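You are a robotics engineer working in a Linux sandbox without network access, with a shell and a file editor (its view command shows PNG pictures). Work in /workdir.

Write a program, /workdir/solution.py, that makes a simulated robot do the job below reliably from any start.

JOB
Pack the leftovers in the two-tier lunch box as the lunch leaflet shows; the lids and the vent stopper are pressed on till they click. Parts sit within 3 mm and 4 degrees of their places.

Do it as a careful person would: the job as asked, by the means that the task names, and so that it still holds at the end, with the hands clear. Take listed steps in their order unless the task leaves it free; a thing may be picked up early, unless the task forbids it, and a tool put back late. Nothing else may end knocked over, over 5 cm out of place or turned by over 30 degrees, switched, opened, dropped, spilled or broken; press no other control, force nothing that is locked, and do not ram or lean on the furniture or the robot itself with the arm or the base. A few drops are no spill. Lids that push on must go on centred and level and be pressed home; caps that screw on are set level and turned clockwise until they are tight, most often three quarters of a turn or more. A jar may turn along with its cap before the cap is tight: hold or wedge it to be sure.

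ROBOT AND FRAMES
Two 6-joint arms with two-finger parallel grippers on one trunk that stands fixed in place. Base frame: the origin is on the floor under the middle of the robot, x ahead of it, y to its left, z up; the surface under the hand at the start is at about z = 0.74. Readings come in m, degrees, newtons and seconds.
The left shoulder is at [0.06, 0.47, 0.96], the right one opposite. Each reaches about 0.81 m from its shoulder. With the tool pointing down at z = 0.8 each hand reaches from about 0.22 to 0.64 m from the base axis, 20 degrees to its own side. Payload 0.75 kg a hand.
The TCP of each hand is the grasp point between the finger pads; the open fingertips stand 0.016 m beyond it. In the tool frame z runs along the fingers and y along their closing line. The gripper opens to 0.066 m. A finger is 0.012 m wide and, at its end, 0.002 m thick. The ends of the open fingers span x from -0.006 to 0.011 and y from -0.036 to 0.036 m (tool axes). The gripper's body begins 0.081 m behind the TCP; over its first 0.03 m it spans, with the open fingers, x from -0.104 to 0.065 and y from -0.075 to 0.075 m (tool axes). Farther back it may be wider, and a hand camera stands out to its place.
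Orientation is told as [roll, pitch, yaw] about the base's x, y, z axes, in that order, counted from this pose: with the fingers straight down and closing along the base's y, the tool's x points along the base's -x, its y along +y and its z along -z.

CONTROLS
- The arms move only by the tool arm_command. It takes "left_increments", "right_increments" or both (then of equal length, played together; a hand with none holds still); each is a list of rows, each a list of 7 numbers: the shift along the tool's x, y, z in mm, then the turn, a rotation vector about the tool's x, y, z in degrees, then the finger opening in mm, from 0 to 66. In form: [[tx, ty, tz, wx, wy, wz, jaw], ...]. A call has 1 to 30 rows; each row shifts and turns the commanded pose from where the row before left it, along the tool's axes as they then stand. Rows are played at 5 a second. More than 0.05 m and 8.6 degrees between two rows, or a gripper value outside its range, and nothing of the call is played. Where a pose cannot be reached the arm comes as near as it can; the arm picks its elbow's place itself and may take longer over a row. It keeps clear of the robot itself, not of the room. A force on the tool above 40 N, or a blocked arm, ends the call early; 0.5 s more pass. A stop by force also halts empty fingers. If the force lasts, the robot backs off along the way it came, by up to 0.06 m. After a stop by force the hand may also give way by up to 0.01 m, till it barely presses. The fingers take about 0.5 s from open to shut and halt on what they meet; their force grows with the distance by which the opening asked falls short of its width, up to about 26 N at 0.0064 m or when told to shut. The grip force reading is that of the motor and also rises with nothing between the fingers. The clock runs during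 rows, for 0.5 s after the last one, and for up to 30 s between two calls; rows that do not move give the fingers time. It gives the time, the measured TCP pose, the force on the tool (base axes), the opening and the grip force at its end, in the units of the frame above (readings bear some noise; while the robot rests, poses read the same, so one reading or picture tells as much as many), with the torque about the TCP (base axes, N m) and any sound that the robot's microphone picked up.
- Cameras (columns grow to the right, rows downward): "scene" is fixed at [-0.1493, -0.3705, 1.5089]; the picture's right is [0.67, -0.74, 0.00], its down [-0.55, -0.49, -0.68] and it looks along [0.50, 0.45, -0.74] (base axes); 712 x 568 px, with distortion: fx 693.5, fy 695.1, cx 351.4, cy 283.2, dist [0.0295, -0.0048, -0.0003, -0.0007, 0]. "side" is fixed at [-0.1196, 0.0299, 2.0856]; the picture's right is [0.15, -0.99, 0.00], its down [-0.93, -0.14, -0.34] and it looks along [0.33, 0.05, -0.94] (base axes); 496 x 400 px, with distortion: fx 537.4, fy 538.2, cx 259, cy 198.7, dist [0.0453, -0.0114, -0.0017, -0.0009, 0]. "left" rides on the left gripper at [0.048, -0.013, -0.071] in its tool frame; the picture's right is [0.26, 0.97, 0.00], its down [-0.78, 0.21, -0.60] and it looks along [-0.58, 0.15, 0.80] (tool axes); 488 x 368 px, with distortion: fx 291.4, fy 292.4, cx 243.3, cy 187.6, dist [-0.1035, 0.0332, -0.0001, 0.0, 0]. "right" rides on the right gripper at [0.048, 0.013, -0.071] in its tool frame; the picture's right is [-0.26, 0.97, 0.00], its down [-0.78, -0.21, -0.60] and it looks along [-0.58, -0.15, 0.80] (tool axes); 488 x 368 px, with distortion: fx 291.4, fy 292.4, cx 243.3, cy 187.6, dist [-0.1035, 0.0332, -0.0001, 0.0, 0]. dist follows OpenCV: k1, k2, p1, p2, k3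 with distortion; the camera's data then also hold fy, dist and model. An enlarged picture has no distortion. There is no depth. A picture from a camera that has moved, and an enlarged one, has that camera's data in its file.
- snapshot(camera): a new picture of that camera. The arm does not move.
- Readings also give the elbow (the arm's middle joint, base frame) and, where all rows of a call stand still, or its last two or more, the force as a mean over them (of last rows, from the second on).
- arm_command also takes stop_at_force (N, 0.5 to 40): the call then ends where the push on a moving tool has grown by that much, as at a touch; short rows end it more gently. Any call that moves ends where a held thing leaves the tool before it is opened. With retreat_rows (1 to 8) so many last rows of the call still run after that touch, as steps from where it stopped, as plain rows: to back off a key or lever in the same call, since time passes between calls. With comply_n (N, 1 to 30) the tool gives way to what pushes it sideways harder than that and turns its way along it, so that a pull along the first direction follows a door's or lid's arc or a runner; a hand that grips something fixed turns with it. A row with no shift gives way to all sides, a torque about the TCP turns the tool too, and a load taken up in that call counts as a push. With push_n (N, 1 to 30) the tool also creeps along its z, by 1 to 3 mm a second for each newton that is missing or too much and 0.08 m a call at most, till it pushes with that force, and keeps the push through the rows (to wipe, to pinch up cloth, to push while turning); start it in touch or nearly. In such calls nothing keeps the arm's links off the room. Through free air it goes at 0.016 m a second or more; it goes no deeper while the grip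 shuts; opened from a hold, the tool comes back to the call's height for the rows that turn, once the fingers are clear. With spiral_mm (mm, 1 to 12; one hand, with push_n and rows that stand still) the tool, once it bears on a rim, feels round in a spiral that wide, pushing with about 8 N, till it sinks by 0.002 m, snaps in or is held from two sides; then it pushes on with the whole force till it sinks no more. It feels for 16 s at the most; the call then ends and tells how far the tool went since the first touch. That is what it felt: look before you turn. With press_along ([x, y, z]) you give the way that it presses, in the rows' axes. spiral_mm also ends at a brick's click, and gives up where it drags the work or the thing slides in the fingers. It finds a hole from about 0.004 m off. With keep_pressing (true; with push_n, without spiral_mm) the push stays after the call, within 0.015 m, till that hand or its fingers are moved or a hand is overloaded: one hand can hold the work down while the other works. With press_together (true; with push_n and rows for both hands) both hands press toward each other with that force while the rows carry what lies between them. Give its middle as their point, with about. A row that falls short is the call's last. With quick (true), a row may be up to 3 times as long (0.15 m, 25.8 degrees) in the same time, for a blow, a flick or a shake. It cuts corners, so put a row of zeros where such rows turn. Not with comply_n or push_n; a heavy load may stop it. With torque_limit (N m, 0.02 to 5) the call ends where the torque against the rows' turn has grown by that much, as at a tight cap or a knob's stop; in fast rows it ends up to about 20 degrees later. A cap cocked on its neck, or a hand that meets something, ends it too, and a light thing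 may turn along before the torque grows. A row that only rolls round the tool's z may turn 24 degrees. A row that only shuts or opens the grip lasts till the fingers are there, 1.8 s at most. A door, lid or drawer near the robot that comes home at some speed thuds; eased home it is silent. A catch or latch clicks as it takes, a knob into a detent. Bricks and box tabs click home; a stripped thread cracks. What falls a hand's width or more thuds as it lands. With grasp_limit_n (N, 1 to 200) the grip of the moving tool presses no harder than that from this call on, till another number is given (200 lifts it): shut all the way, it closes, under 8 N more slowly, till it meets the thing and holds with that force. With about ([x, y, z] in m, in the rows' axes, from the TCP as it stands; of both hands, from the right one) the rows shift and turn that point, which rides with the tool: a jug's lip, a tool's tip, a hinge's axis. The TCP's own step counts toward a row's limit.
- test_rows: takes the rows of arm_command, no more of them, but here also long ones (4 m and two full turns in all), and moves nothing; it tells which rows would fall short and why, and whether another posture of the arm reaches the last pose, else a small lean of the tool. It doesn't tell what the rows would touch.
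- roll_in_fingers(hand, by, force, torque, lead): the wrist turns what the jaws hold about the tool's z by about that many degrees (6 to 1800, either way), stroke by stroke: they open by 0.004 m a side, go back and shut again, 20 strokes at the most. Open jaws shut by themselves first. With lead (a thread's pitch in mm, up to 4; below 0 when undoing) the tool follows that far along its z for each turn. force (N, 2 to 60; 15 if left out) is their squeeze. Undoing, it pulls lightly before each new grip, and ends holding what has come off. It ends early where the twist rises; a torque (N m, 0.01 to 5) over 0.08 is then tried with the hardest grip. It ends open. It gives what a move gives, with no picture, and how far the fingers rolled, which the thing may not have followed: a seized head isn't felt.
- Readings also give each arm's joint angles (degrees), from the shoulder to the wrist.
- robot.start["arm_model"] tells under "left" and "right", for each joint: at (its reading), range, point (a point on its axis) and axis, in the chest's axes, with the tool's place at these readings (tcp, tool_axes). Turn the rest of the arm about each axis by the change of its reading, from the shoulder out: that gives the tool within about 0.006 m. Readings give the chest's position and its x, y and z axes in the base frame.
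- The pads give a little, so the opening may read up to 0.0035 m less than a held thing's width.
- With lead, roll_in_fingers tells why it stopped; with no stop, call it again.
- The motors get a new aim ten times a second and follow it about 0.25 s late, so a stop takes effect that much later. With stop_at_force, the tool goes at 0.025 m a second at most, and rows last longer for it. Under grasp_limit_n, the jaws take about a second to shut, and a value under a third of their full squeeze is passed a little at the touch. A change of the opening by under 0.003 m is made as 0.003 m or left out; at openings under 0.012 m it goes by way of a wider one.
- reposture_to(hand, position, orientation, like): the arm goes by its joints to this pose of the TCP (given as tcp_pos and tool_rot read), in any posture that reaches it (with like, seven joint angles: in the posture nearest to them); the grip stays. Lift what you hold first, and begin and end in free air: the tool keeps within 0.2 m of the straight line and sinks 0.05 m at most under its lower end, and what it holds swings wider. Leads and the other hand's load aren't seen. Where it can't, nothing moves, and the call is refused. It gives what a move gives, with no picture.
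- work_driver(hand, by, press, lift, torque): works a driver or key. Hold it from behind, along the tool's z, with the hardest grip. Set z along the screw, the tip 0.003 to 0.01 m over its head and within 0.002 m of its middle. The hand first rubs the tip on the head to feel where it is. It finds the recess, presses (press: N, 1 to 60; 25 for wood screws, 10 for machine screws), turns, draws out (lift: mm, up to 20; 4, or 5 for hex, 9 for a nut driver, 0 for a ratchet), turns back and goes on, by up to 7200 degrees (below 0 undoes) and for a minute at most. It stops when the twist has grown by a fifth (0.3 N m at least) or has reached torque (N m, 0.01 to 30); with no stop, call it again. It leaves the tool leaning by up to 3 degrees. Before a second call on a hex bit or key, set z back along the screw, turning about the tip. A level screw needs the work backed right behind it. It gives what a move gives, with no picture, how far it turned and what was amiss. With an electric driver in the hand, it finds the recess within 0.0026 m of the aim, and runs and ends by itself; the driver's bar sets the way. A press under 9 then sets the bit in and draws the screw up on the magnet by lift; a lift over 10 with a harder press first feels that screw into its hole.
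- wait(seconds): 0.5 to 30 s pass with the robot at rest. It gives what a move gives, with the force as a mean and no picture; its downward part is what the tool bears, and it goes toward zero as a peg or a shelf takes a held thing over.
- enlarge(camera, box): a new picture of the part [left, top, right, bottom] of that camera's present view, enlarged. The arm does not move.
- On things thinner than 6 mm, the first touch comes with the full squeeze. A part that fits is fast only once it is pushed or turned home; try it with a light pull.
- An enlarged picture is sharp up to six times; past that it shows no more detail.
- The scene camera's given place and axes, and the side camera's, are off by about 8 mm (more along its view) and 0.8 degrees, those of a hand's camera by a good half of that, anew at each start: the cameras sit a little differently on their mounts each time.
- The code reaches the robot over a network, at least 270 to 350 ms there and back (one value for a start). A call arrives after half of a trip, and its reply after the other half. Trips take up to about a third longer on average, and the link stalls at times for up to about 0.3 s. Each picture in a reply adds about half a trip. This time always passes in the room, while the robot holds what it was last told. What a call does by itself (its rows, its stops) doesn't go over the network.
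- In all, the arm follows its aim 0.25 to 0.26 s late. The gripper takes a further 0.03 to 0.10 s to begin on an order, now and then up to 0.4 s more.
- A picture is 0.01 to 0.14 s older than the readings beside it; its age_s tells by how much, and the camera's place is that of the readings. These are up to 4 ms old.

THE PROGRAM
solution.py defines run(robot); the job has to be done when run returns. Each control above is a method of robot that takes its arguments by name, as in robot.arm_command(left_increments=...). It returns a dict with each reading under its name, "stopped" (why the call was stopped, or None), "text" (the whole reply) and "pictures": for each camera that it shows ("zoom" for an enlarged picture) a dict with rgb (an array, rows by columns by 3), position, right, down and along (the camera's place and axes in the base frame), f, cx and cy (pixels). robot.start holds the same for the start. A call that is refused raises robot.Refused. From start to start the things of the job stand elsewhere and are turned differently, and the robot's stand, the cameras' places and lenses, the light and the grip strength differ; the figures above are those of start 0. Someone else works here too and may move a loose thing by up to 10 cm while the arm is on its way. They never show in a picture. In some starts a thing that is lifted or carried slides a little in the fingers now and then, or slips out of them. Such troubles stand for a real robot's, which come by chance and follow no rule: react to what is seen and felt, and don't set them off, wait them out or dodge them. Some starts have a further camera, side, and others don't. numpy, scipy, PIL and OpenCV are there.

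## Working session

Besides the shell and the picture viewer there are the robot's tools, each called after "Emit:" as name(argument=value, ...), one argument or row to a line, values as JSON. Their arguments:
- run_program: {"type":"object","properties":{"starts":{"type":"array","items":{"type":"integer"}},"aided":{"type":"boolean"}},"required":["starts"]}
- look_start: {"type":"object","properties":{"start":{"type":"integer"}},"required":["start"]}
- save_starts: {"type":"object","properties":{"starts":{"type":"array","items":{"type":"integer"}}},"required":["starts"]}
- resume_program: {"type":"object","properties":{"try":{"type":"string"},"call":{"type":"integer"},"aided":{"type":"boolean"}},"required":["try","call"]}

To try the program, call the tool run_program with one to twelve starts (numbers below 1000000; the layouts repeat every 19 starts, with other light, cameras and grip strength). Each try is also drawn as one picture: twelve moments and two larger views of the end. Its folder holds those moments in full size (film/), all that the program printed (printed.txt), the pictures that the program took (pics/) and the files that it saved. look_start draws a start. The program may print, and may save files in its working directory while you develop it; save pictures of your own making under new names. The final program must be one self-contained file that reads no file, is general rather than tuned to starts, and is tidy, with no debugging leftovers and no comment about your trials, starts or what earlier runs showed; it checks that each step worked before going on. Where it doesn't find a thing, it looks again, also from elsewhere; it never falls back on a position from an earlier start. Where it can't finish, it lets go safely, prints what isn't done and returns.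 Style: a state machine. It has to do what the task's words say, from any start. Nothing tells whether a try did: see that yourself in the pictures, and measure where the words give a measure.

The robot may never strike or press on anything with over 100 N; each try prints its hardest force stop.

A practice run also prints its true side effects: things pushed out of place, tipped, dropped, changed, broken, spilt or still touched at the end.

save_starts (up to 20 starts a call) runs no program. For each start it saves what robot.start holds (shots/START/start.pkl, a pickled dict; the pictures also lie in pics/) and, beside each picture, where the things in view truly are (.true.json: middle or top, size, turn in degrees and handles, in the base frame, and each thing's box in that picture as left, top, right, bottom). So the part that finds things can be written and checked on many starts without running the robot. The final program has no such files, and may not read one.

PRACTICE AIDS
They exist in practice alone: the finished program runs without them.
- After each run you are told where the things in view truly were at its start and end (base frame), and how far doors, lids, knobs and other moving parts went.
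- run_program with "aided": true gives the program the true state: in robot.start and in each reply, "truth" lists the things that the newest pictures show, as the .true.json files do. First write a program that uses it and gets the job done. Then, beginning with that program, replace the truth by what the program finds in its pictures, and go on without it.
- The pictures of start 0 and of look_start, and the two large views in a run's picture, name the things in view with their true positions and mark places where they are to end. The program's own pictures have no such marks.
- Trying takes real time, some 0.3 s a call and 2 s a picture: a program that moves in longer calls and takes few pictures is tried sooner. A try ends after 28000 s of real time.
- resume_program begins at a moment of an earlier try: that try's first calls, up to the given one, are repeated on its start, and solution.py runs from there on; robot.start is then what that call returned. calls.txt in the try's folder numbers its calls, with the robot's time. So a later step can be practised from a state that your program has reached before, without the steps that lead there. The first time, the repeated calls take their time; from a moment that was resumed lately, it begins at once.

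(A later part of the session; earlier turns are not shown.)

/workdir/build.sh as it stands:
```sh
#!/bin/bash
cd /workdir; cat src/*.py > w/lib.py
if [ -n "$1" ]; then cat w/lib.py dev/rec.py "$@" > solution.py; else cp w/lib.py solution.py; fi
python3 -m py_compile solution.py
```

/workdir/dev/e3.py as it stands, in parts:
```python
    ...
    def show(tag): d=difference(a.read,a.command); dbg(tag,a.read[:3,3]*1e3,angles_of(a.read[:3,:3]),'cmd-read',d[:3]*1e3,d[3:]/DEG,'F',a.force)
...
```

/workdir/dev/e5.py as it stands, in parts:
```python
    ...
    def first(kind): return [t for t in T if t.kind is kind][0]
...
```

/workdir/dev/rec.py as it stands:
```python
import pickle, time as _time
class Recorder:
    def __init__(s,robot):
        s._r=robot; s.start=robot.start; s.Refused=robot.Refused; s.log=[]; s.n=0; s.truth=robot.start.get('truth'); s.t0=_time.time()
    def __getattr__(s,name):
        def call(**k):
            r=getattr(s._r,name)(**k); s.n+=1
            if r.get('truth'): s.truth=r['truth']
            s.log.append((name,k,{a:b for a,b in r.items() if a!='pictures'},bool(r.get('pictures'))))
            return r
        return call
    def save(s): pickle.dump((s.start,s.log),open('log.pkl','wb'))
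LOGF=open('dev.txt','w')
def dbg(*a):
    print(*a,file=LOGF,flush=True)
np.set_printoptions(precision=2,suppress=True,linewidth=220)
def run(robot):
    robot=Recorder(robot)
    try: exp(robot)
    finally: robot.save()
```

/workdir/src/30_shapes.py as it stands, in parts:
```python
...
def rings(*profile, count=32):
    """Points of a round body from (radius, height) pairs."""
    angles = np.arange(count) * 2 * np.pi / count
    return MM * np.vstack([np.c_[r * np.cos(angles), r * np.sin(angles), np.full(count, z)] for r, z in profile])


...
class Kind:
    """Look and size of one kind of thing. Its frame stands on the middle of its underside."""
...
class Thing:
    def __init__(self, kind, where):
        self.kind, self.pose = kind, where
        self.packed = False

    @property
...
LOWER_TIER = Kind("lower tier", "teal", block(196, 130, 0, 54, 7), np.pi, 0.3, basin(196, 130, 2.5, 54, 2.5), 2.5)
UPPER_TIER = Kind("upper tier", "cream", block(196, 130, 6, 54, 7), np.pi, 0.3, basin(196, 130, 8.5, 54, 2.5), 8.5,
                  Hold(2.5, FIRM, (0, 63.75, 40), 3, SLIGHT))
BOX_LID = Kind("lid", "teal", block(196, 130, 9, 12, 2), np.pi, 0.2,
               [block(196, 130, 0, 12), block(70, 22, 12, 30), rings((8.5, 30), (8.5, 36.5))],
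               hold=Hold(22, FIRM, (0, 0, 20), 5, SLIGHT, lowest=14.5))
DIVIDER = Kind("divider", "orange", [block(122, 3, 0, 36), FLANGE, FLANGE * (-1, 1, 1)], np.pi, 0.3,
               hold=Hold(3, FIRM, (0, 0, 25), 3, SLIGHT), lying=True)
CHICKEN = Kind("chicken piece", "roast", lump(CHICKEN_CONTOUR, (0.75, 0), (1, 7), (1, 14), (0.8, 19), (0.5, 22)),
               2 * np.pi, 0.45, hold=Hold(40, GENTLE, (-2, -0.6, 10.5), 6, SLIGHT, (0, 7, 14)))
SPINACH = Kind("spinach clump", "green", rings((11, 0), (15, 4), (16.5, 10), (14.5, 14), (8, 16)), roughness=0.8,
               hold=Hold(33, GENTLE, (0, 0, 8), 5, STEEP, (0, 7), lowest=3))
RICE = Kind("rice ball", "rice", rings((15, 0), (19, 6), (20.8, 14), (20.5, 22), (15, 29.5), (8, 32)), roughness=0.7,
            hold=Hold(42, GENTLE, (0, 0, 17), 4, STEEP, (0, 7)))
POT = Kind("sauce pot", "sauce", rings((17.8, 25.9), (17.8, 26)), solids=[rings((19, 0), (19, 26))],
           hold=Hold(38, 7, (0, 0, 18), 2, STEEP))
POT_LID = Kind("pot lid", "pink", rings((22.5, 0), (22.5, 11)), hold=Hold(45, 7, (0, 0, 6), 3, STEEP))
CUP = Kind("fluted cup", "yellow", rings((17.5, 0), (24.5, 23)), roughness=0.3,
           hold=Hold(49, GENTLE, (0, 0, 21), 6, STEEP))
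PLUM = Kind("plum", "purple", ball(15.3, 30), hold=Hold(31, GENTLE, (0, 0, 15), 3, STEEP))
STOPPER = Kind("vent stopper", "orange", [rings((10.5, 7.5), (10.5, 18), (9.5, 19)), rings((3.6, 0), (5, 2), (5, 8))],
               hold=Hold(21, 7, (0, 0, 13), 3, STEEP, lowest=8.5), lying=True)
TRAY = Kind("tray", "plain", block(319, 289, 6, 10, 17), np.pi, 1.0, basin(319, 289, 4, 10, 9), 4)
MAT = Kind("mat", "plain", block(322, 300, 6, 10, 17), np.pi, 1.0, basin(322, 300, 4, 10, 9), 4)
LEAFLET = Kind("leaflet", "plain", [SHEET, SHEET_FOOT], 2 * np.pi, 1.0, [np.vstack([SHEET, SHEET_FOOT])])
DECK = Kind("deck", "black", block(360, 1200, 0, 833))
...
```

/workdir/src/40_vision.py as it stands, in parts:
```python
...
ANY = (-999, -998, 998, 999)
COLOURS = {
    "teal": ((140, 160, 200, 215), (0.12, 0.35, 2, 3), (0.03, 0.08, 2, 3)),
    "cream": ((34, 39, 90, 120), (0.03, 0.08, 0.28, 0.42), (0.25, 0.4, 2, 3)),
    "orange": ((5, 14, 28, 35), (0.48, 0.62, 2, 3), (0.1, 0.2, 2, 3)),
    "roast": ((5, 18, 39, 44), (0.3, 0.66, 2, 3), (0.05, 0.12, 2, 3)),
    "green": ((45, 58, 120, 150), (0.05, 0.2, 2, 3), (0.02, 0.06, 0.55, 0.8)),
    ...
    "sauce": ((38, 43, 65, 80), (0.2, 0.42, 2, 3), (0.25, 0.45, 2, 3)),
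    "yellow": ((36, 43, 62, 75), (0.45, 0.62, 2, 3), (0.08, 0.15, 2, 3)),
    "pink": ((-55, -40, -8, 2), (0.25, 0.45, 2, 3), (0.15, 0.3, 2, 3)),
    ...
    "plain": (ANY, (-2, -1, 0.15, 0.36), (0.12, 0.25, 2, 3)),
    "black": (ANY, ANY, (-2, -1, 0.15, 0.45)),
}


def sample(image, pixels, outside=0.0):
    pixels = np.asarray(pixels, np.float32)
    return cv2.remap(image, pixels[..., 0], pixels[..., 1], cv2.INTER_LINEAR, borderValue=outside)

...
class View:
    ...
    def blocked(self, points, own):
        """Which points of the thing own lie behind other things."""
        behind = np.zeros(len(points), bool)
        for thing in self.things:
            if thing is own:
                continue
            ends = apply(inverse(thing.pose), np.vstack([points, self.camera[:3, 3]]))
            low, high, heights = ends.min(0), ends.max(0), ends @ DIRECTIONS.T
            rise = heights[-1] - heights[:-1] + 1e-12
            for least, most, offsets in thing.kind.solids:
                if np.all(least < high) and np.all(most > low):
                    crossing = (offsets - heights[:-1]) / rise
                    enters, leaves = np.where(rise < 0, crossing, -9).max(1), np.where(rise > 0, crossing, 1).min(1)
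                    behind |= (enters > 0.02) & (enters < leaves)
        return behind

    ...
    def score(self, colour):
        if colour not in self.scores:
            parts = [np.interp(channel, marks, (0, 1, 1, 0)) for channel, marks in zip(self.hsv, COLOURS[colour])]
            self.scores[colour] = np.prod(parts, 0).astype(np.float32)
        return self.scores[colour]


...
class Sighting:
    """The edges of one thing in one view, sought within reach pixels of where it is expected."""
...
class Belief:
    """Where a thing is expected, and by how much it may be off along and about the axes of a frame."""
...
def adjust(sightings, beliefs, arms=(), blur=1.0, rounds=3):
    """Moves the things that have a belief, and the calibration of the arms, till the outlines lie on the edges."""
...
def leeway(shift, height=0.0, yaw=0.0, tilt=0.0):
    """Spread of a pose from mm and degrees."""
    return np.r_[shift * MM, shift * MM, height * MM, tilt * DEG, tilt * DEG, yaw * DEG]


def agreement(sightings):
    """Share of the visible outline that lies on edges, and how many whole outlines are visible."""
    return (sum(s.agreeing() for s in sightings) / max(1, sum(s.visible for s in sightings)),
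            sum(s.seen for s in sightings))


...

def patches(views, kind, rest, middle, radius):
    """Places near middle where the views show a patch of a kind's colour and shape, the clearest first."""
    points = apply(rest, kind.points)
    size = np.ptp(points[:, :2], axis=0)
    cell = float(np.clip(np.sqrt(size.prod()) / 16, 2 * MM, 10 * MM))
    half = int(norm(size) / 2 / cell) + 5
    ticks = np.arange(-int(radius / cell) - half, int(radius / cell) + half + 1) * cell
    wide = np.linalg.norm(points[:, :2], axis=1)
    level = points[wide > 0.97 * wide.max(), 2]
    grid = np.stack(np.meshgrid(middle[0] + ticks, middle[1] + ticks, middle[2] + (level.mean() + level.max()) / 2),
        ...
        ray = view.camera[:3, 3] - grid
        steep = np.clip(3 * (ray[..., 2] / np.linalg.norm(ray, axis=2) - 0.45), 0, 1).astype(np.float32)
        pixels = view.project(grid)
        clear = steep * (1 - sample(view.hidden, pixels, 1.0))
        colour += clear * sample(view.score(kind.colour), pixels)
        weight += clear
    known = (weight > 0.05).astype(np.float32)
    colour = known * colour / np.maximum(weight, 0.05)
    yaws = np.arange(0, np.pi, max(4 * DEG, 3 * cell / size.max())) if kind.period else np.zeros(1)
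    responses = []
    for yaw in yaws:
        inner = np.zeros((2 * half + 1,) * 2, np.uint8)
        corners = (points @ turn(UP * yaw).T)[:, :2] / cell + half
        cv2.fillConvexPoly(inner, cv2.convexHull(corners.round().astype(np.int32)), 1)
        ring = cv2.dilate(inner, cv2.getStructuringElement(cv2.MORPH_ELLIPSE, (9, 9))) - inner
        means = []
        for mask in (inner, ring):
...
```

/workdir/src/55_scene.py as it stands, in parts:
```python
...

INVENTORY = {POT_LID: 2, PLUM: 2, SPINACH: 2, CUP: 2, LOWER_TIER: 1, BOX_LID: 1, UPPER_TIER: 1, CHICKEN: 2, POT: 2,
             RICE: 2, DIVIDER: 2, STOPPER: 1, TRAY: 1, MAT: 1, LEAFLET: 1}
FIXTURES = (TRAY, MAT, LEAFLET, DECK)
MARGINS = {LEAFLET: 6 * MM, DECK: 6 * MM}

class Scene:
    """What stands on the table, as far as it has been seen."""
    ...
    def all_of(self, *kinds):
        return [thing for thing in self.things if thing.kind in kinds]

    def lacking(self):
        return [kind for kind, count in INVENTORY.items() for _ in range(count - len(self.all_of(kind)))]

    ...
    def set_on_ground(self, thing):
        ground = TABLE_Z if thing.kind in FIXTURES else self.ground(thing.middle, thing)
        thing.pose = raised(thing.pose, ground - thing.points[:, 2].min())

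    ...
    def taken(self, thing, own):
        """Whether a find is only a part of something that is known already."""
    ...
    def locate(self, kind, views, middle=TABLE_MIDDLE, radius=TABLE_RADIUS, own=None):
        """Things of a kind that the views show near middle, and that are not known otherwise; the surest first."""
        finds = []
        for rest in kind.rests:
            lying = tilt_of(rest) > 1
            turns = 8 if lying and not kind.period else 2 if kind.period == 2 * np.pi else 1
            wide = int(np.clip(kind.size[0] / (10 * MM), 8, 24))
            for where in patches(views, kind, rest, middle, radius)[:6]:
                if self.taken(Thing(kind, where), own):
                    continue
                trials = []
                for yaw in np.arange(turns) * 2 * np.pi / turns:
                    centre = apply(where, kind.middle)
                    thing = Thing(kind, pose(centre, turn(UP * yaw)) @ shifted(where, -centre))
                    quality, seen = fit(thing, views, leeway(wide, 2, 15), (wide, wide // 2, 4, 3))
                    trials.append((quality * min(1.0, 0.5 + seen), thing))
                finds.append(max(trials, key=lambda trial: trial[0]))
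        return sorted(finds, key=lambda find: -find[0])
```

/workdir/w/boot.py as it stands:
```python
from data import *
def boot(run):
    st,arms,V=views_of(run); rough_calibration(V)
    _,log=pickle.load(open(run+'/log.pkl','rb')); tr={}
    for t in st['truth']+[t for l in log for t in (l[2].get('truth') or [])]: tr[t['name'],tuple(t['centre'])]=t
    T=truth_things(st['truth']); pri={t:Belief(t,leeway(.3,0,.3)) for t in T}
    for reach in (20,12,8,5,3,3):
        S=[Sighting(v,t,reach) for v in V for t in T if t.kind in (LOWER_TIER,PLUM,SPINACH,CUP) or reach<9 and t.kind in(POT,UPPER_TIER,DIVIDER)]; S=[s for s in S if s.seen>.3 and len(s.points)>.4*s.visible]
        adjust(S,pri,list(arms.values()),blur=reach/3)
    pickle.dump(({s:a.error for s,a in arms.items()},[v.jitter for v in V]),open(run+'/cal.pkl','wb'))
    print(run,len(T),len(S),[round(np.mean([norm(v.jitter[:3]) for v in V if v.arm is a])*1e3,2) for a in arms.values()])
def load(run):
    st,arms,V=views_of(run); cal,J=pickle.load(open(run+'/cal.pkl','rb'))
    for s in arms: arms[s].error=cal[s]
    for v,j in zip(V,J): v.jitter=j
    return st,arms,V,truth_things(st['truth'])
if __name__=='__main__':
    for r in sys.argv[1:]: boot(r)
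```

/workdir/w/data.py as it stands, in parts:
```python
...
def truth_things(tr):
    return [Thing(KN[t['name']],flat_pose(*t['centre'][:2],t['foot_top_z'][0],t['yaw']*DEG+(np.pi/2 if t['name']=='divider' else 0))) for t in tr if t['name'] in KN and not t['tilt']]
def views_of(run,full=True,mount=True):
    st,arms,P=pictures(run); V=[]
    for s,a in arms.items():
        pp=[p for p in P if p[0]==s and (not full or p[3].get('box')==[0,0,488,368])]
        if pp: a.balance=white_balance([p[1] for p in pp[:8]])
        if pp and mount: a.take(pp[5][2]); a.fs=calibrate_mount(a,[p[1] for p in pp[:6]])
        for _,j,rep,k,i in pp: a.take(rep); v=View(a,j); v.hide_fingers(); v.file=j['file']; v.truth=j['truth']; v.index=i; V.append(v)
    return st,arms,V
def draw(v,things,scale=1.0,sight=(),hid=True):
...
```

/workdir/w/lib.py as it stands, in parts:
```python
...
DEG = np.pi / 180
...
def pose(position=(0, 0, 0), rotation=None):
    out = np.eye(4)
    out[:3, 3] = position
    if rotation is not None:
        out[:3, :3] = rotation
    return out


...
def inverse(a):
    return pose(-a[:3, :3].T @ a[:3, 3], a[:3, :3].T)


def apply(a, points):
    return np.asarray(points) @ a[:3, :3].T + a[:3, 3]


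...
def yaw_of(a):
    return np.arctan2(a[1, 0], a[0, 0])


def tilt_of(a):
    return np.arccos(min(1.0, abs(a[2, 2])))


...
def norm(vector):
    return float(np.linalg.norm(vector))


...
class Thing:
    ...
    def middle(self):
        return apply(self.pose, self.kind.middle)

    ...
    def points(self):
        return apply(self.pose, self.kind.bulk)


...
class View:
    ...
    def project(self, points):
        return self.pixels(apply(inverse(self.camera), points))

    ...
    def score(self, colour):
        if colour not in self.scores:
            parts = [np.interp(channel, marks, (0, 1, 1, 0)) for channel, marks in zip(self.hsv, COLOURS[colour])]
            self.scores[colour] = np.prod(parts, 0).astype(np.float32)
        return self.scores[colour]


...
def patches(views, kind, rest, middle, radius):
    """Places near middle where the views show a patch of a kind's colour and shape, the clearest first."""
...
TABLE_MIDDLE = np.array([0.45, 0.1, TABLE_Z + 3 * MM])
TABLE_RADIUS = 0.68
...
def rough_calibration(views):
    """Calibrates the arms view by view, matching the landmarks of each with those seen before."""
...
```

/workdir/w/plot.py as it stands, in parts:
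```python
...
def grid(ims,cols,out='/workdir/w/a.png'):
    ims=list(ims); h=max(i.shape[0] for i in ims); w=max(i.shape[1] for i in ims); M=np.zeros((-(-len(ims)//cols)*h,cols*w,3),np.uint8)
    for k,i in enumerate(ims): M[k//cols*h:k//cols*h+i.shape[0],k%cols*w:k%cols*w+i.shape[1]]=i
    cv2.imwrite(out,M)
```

View /workdir/w/a.png

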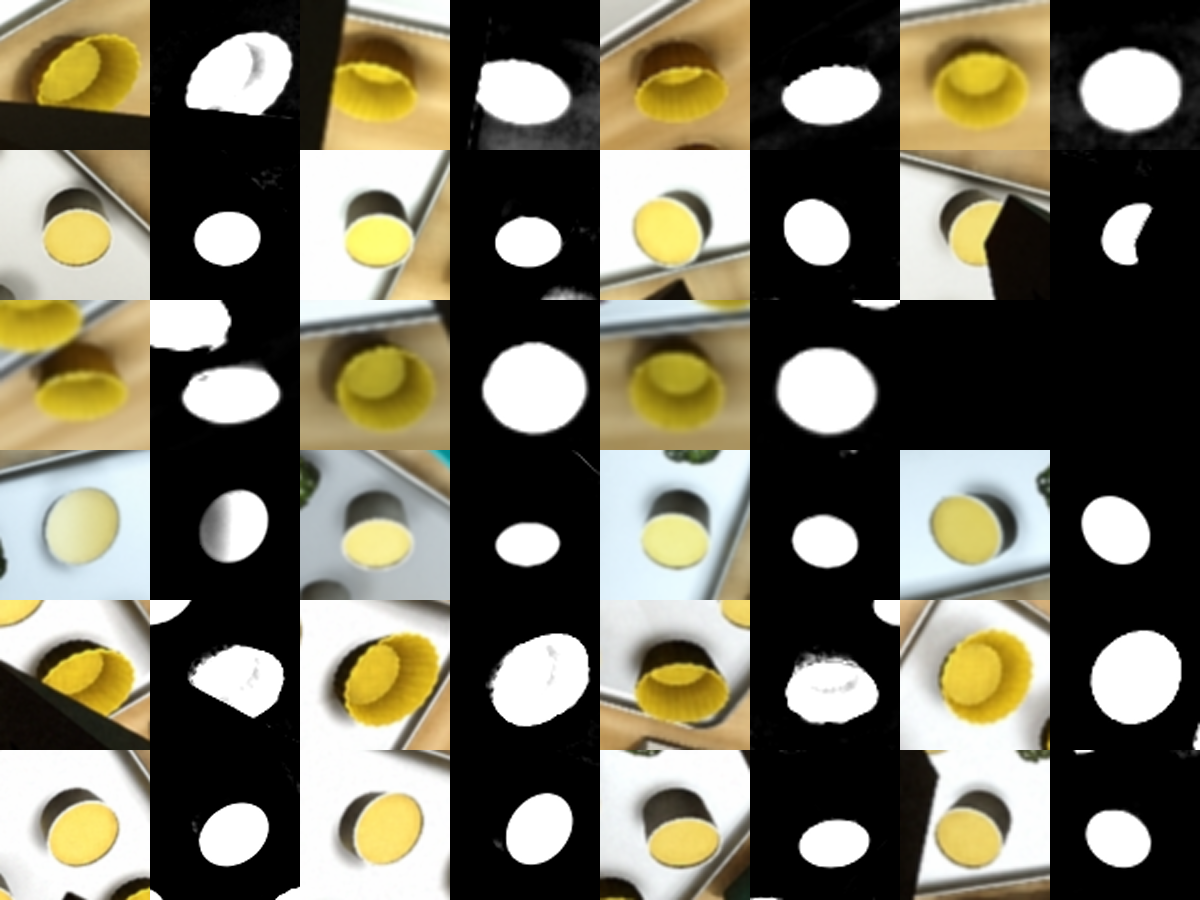

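```bash
cd /workdir && python3 - <<'E'
import re
p='src/30_shapes.py'; s=open(p).read()
s=s.replace('''CUP = Kind("fluted cup", "yellow", rings((17.5, 0), (24.5, 23)), roughness=0.3,
           hold''','''CUP = Kind("fluted cup", "yellow", rings((24.5, 22.9), (24.5, 23)), roughness=0.3, solids=[rings((17.5, 0), (24.5, 23))],
           hold''')
open(p,'w').write(s)
p='src/40_vision.py'; s=open(p).read()
s=s.replace('''"yellow": ((36, 43, 62, 75), (0.45, 0.62, 2, 3), (0.08, 0.15, 2, 3))''','''"yellow": ((36, 43, 62, 75), (0.45, 0.62, 2, 3), (0.18, 0.32, 2, 3))''')
s=s.replace('''            if thing is own:
                continue
            ends''','''            if thing is own or thing.lost:
                continue
            ends''')
open(p,'w').write(s)
p='src/30_shapes.py'; s=open(p).read()
s=s.replace('''        self.packed = False
''','''        self.packed, self.lost = False, False
''')
open(p,'w').write(s)
p='src/55_scene.py'; s=open(p).read()
s=s.replace('''INVENTORY = {POT_LID: 2, PLUM: 2, SPINACH: 2, CUP: 2, LOWER_TIER: 1, BOX_LID: 1, UPPER_TIER: 1, CHICKEN: 2, POT: 2,
             RICE: 2, DIVIDER: 2, STOPPER: 1, TRAY: 1, MAT: 1, LEAFLET: 1}''','''INVENTORY = {POT_LID: 2, PLUM: 2, SPINACH: 2, CUP: 2, CHICKEN: 2, BOX_LID: 1, LOWER_TIER: 1, UPPER_TIER: 1, POT: 2,
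             RICE: 2, DIVIDER: 2, STOPPER: 1, TRAY: 1, MAT: 1, LEAFLET: 1}
DISTINCT = (POT_LID, PLUM, SPINACH, CUP, CHICKEN, BOX_LID, LOWER_TIER)''')
s+='''
    def take_stock(self, views, kinds, least=0.5):
        """Adds the things of some kinds that are still lacking and that the views show."""
        for kind in [kind for kind in kinds if kind in self.lacking()]:
            for quality, thing in self.locate(kind, views):
                if quality > least and kind in self.lacking() and not self.taken(thing, None):
                    self.things.append(thing)

    def register(self, views, reaches):
        """Adjusts the things and the calibration of the arms to all views together."""
        things = [thing for thing in self.things if thing.kind is not DECK]
        for thing in things:
            self.set_on_ground(thing)
        beliefs = {thing: Belief(thing, leeway(15, 0.5 if self.all_of(TRAY, MAT)[1:] else 2, 10)) for thing in things}
        for reach in reaches:
            sightings = [Sighting(view, thing, reach) for view in views for thing in things]
            sightings = [s for s in sightings if s.seen > 0.25 and len(s.points) > 0.4 * s.visible]
            adjust(sightings, beliefs, {view.arm for view in views}, max(1.0, reach / 3), 2)
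'''
open(p,'w').write(s)
E
./build.sh; cat > w/t15.py <<'E'
from boot import *
import time
for run in sys.argv[1:]:
    t0=time.time()
    st,arms,V=views_of(run); rough_calibration(V); sc=Scene(); T=truth_things(st['truth'])
    for v in V: v.things=sc.things
    t1=time.time()
    sc.take_stock(V,DISTINCT,0.4); sc.register(V,(12,8,4)); t2=time.time()
    sc.take_stock(V,INVENTORY); t3=time.time(); sc.register(V,(5,3,3))
    print(run,'%.0f %.0f %.0f %.0f'%(t1-t0,t2-t1,t3-t2,time.time()-t3),'lack',[k.name for k in sc.lacking()])
    P=[(t,min([u for u in T if u.kind is t.kind],key=lambda u:norm((t.pose-u.pose)[:2,3]))) for t in sc.things if any(u.kind is t.kind for u in T)]
    P=[p for p in P if norm((p[0].pose-p[1].pose)[:2,3])<.03]
    a=np.array([p[0].pose[:2,3]@(1,1j) for p in P]); b=np.array([p[1].pose[:2,3]@(1,1j) for p in P])
    k=np.polyfit(a,b,1); res=np.abs(np.polyval(k,a)-b)*1e3
    print('   scale %.4f rot %.2f max abs %.1f  res'%(abs(k[0]),np.angle(k[0])/DEG,np.abs(a-b).max()*1e3),' '.join('%s%.1f'%(p[0].kind.name[:3],r) for p,r in zip(P,res) if r>1),len(P),
      '| q',' '.join('%s%.2f%s'%(t.kind.name[:3],q,'L'*int(tilt_of(t.pose)>1)) for t in sc.things[1:] for q in [agreement([Sighting(v,t,3) for v in V])[0]] if q<.85 or tilt_of(t.pose)>1))
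    pickle.dump(([(t.kind.name,t.pose) for t in sc.things],{s:a.error for s,a in arms.items()},[v.jitter for v in V]),open(run+'/scene.pkl','wb'))
E
R=(runs/013_start*); (OMP_NUM_THREADS=1 OPENBLAS_NUM_THREADS=1 python3 w/t15.py ${R[@]:0:5} > w/o1 2>&1 &  OMP_NUM_THREADS=1 OPENBLAS_NUM_THREADS=1 python3 w/t15.py ${R[@]:5:5} > w/o2 2>&1; wait); cat w/o1 w/o2
```

```text
runs/013_start0 6 4 9 1 lack []
   scale 0.9989 rot 0.26 max abs 3.7  res  16 | q low0.56 upp0.71 ric0.83 div0.83 div0.74 lea0.82
runs/013_start11 5 4 8 1 lack ['upper tier']
   scale 0.9980 rot 1.14 max abs 13.6  res low1.6 15 | q low0.47 sau0.76 ric0.84 div0.63 div0.54 mat0.62 lea0.58
runs/013_start12 5 4 8 1 lack []
   scale 0.9983 rot -0.99 max abs 10.9  res spi1.1 15 | q low0.56 upp0.53 sau0.78 ric0.78 ric0.82 div0.80 div0.60 lea0.50
runs/013_start16 5 4 9 1 lack []
   scale 0.9976 rot 0.27 max abs 4.7  res flu1.6 div1.2 16 | q low0.56 upp0.79 ric0.84 div0.71 div0.75 lea0.74
runs/013_start18 5 4 9 1 lack []
   scale 0.9960 rot -0.06 max abs 4.3  res spi1.3 ric1.2 16 | q low0.48 upp0.60 div0.50 div0.61 lea0.60
runs/013_start2 6 4 9 1 lack []
   scale 0.9950 rot 0.05 max abs 5.0  res  14 | q low0.27 upp0.66 ric0.77 ric0.76 div0.47 div0.63L ven0.84L lea0.78
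runs/013_start3 5 4 9 1 lack []
   scale 0.9966 rot -0.05 max abs 5.0  res upp1.3 div1.3 16 | q low0.57 upp0.75 sau0.84 ric0.85 ric0.84 div0.84 div0.75 ven0.93L lea0.79
runs/013_start4 5 4 9 1 lack []
   scale 0.9941 rot 0.13 max abs 5.3  res  16 | q low0.50 upp0.77 ric0.85 div0.71 div0.62 lea0.69
runs/013_start7 5 4 9 1 lack []
   scale 0.9979 rot 0.49 max abs 8.6  res div1.0 16 | q low0.41 ric0.83 div0.76 div0.76
runs/013_start9 5 4 9 1 lack []
   scale 0.9986 rot -0.76 max abs 8.0  res  16 | q low0.57 upp0.74 ric0.81 ric0.77 div0.78
```

```bash
cd /workdir && cat >> w/boot.py <<'E'
KINDS={k.name:k for k in [*INVENTORY,DECK]}
def load_scene(run):
    st,arms,V=views_of(run); th,cal,J=pickle.load(open(run+'/scene.pkl','rb')); sc=Scene(); sc.things[:]=[Thing(KINDS[n],p) for n,p in th]
    for s in arms: arms[s].error=cal[s]
    for v,j in zip(V,J): v.jitter=j; v.things=sc.things
    return st,arms,V,sc
E
cat > w/t16.py <<'E'
from boot import *
st,arms,V,sc=load_scene('runs/013_start11')
L=[v for v in V if v.arm.side=='left']
rows=[]
for v in (L[3],L[5],L[6]):
    rows.append(np.hstack([draw(v,sc.things[1:]),np.repeat((v.score('cream')*255).astype(np.uint8)[...,None],3,2)]))
st,arms,V,sc=load_scene('runs/013_start2')
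L=[v for v in V if v.arm.side=='left']; t=sc.all_of(LOWER_TIER)[0]
col=[draw(v,[t],sight=[Sighting(v,t,3)]) for v in (L[0],L[3],L[4])]
cv2.imwrite('w/a.png',np.hstack([np.vstack(rows),np.vstack(col)]))
E
python3 w/t16.py
```

```text
(no output)
```

View /workdir/w/a.png

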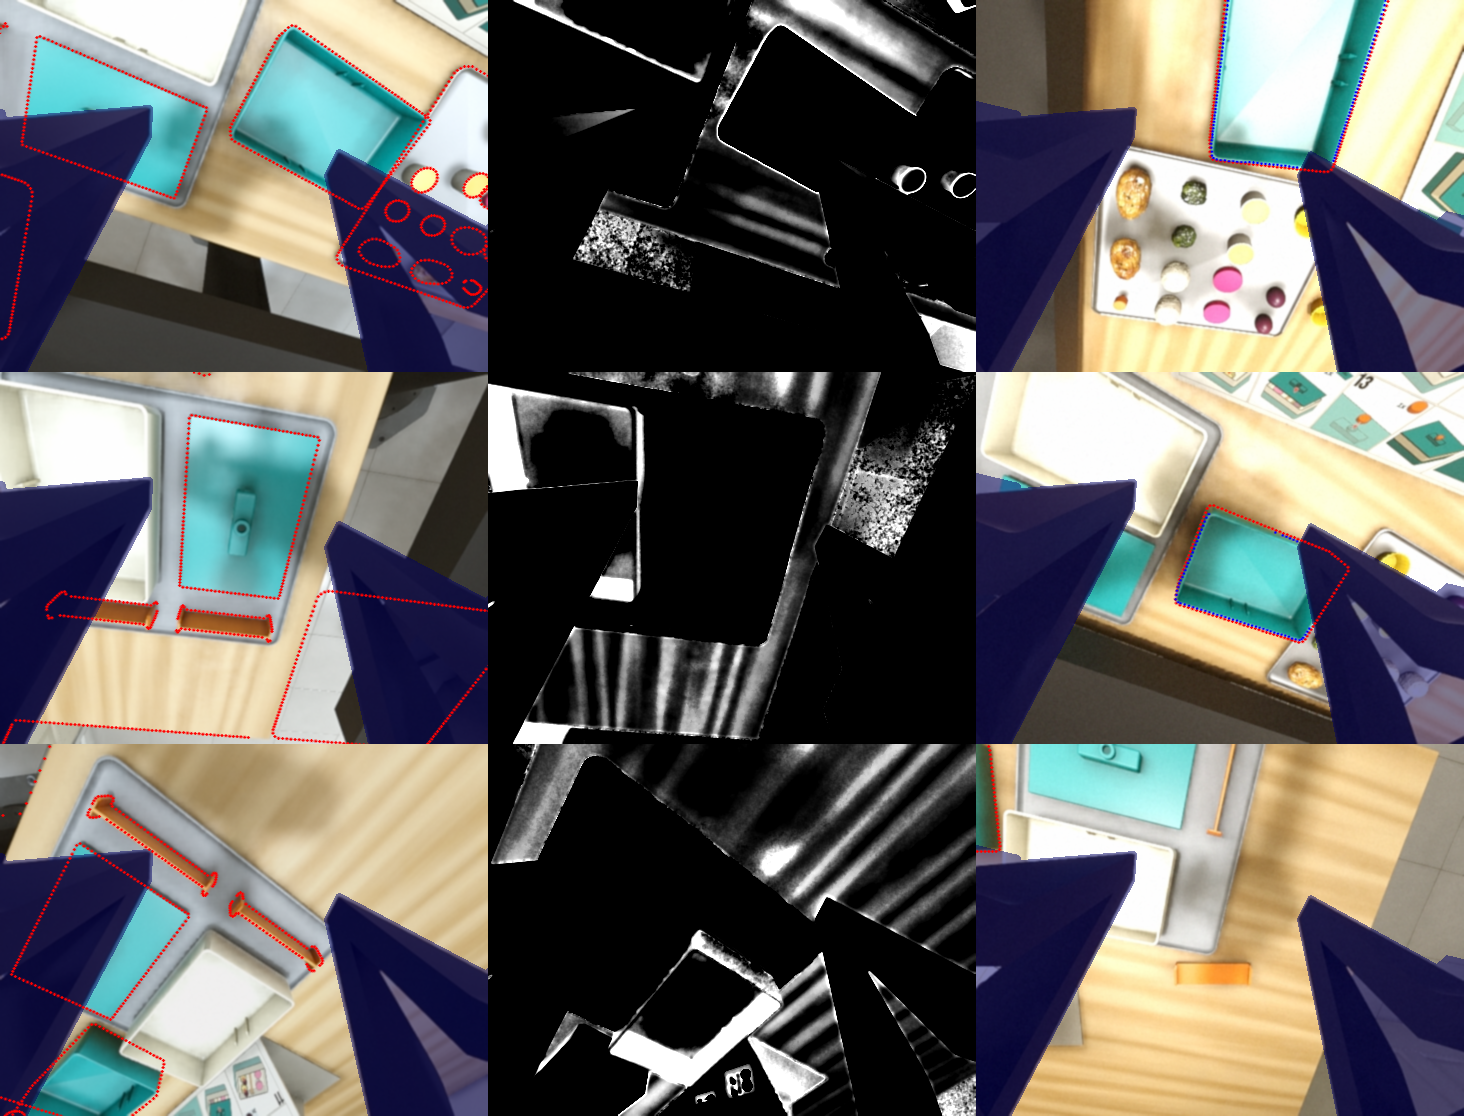

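```bash
cd /workdir && cat > w/t17.py <<'E'
from boot import *
st,arms,V,sc=load_scene('runs/013_start11')
sc.things[:]=[t for t in sc.things if t.kind not in (MAT,LEAFLET)]
print([ (p[:2,3], yaw_of(p)/DEG) for p in patches(V,MAT,np.eye(4),TABLE_MIDDLE,TABLE_RADIUS)])
for q,t in sc.locate(MAT,V): print(q,t.pose[:3,3],yaw_of(t.pose)/DEG,agreement([Sighting(v,t,3) for v in V]))
L=[v for v in V if v.arm.side=='left']
row=[np.repeat((v.score('plain')*255).astype(np.uint8)[...,None],3,2) for v in (L[3],L[5],L[6])]
st,arms,V,sc=load_scene('runs/013_start2')
t=sc.all_of(STOPPER)[0]; print(t.pose); tiles=[]
for v in V:
    p=v.project(t.middle[None])[0]; l=apply(inverse(v.camera),t.middle); h=int(v.focus*0.03/l[2])
    if l[2]<0 or p[0]<h or p[1]<h or p[0]>488-h or p[1]>368-h or v.hidden[int(p[1]),int(p[0])]: continue
    im=draw(v,[t],4)[4*(int(p[1])-h):4*(int(p[1])+h),4*(int(p[0])-h):4*(int(p[0])+h)]; tiles.append(cv2.resize(im,(183,183)))
tiles=(tiles+[np.zeros((183,183,3),np.uint8)]*8)[:8]
cv2.imwrite('w/a.png',np.vstack([np.hstack(row),np.hstack(tiles)]))
E
python3 w/t17.py
```

```text
[(array([ 0.44, -0.21]), np.float64(90.93246513523523)), (array([0.51, 0.34]), np.float64(90.93246513523523)), (array([ 0.87, -0.06]), np.float64(155.12008758363658)), (array([0.77, 0.14]), np.float64(90.93246513523523)), (array([-0.06,  0.18]), np.float64(85.58349659786846)), (array([0.11, 0.56]), np.float64(85.58349659786846))]
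0.6231155778894473 [0.11 0.55 0.74] 89.06606336816552 (np.float64(0.625), np.float64(0.9354473039215687))
0.56 [-0.06  0.18  0.74] 88.6710143657295 (np.float64(0.44329896907216493), np.float64(0.5848770491803278))
0.5329153605015674 [0.78 0.14 0.74] 88.29939676118751 (np.float64(0.4984423676012461), np.float64(2.1480522681659986))
0.25190839694656486 [0.88 0.   0.74] 170.71113890929914 (np.float64(0.23484848484848486), np.float64(1.0199616855416207))
0.2344931921331316 [0.5  0.34 0.74] 88.60905258657642 (np.float64(0.2318181818181818), np.float64(3.153216464510037))
[[-0.66 -0.    0.75  0.22]
 [ 0.75 -0.    0.66 -0.3 ]
 [-0.    1.    0.    0.75]
 [ 0.    0.    0.    1.  ]]
```

View /workdir/w/a.png

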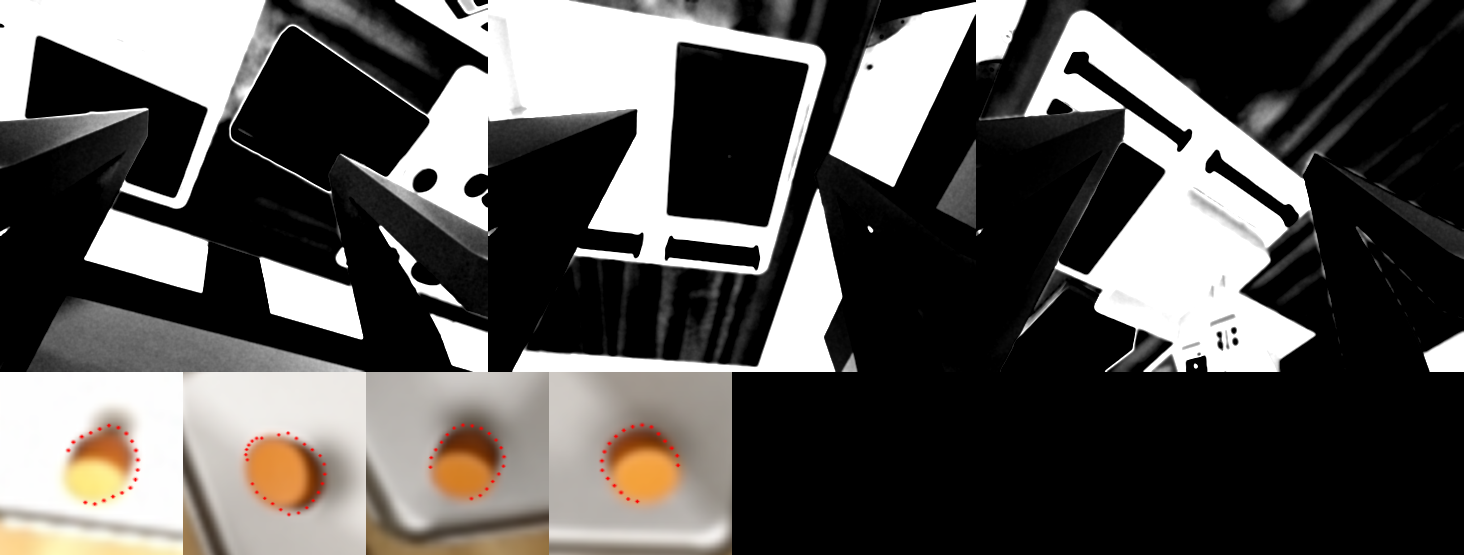

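```bash
cd /workdir && python3 - <<'E'
p='src/40_vision.py'; s=open(p).read()
s=s.replace('''    "black": (ANY, ANY, (-2, -1, 0.15, 0.45)),
}
''','''    "black": (ANY, ANY, (-2, -1, 0.15, 0.45)),
}
OVEREXPOSED = {
    "cream": (ANY, (-2, -1, 0.1, 0.2), (0.86, 0.94, 2, 3)),
    "orange": ((5, 14, 50, 58), (0.5, 0.65, 2, 3), (0.93, 0.97, 2, 3)),
}
''')
s=s.replace('''            parts = [np.interp(channel, marks, (0, 1, 1, 0)) for channel, marks in zip(self.hsv, COLOURS[colour])]
            self.scores[colour] = np.prod(parts, 0).astype(np.float32)
''','''            scores = [np.prod([np.interp(channel, marks, (0, 1, 1, 0)) for channel, marks in zip(self.hsv, ranges)], 0)
                      for ranges in (COLOURS[colour], OVEREXPOSED.get(colour)) if ranges]
            self.scores[colour] = np.max(scores, 0).astype(np.float32)
''')
s=s.replace('''def patches(views, kind, rest, middle, radius):
    """Places near middle where the views show a patch of a kind's colour and shape, the clearest first."""''','''def patches(views, kind, rest, middle, radius, covers=()):
    """Places near middle where the views show a patch of a kind's colour and shape, the clearest first.

    The things in covers count as having that colour.
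    """''')
s=s.replace('''    yaws = np.arange(0, np.pi, max(4''','''    for thing in covers:
        corners = (thing.points[:, :2] - grid[0, 0, :2]) / cell
        cv2.fillConvexPoly(colour, cv2.convexHull(corners.round().astype(np.int32)), 1.0)
    yaws = np.arange(0, np.pi, max(4''')
open(p,'w').write(s)
p='src/55_scene.py'; s=open(p).read()
s=s.replace('''            for where in patches(views, kind, rest, middle, radius)[:6]:
                if self.taken(Thing(kind, where), own):''','''            covers = self.all_of(BOX_LID, UPPER_TIER, DIVIDER) if kind is MAT else ()
            for where in patches(views, kind, rest, middle, radius, covers)[:6]:
                if where[0, 3] < NEAR_EDGE or self.taken(Thing(kind, where), own):''')
s=s.replace('''trials.append((quality * min(1.0, 0.5 + seen), thing))''','''trials.append((quality * min(1.0, 0.5 + seen) * (0.9 if lying else 1.0), thing))''')
s=s.replace('''MARGINS =''','''NEAR_EDGE = 0.15
MARGINS =''')
open(p,'w').write(s)
E
./build.sh; sed -i 's/for q in \[agreement(\[Sighting(v,t,3) for v in V\])\[0\]\] if q<.85/for q in [fit(t,V,leeway(.01),(3,))[0]] if q<.75/' w/t15.py
cat > w/par.sh <<'E'
#!/bin/bash
# par.sh script args... : runs script on the args split over two processes
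export OMP_NUM_THREADS=1 OPENBLAS_NUM_THREADS=1; s=$1; shift; A=("$@"); n=$(( (${#A[@]}+1)/2 ))
python3 $s ${A[@]:0:$n} > w/o1 2>&1 & python3 $s ${A[@]:$n} > w/o2 2>&1; wait; cat w/o1 w/o2
E
chmod +x w/par.sh; w/par.sh w/t15.py runs/013_start*
```

```text
runs/013_start0 6 4 9 1 lack []
   scale 0.9990 rot 0.26 max abs 3.7  res  16 | q 
runs/013_start11 5 4 10 1 lack []
   scale 0.9991 rot 1.01 max abs 13.3  res low1.2 16 | q low0.58 upp0.62 div0.72 div0.71
runs/013_start12 6 4 10 1 lack []
   scale 0.9988 rot -0.90 max abs 9.7  res spi1.2 16 | q low0.75 upp0.74
runs/013_start16 6 4 10 1 lack []
   scale 0.9977 rot 0.27 max abs 4.8  res flu1.6 div1.2 16 | q low0.71
runs/013_start18 5 4 10 1 lack []
   scale 0.9956 rot -0.06 max abs 4.6  res spi1.2 ric1.2 16 | q low0.74 upp0.72 div0.70 div0.71 lea0.70
runs/013_start2 6 4 9 1 lack []
   scale 0.9967 rot 0.06 max abs 5.2  res  15 | q low0.68 div0.81L
runs/013_start3 6 4 9 1 lack []
   scale 0.9969 rot -0.10 max abs 4.3  res div1.2 16 | q low0.69
runs/013_start4 6 4 10 1 lack []
   scale 0.9949 rot 0.12 max abs 4.6  res  16 | q low0.68
runs/013_start7 6 4 10 1 lack []
   scale 0.9980 rot 0.49 max abs 8.6  res  16 | q low0.63
runs/013_start9 6 4 10 1 lack []
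   scale 0.9986 rot -0.77 max abs 8.0  res  16 | q low0.73
```

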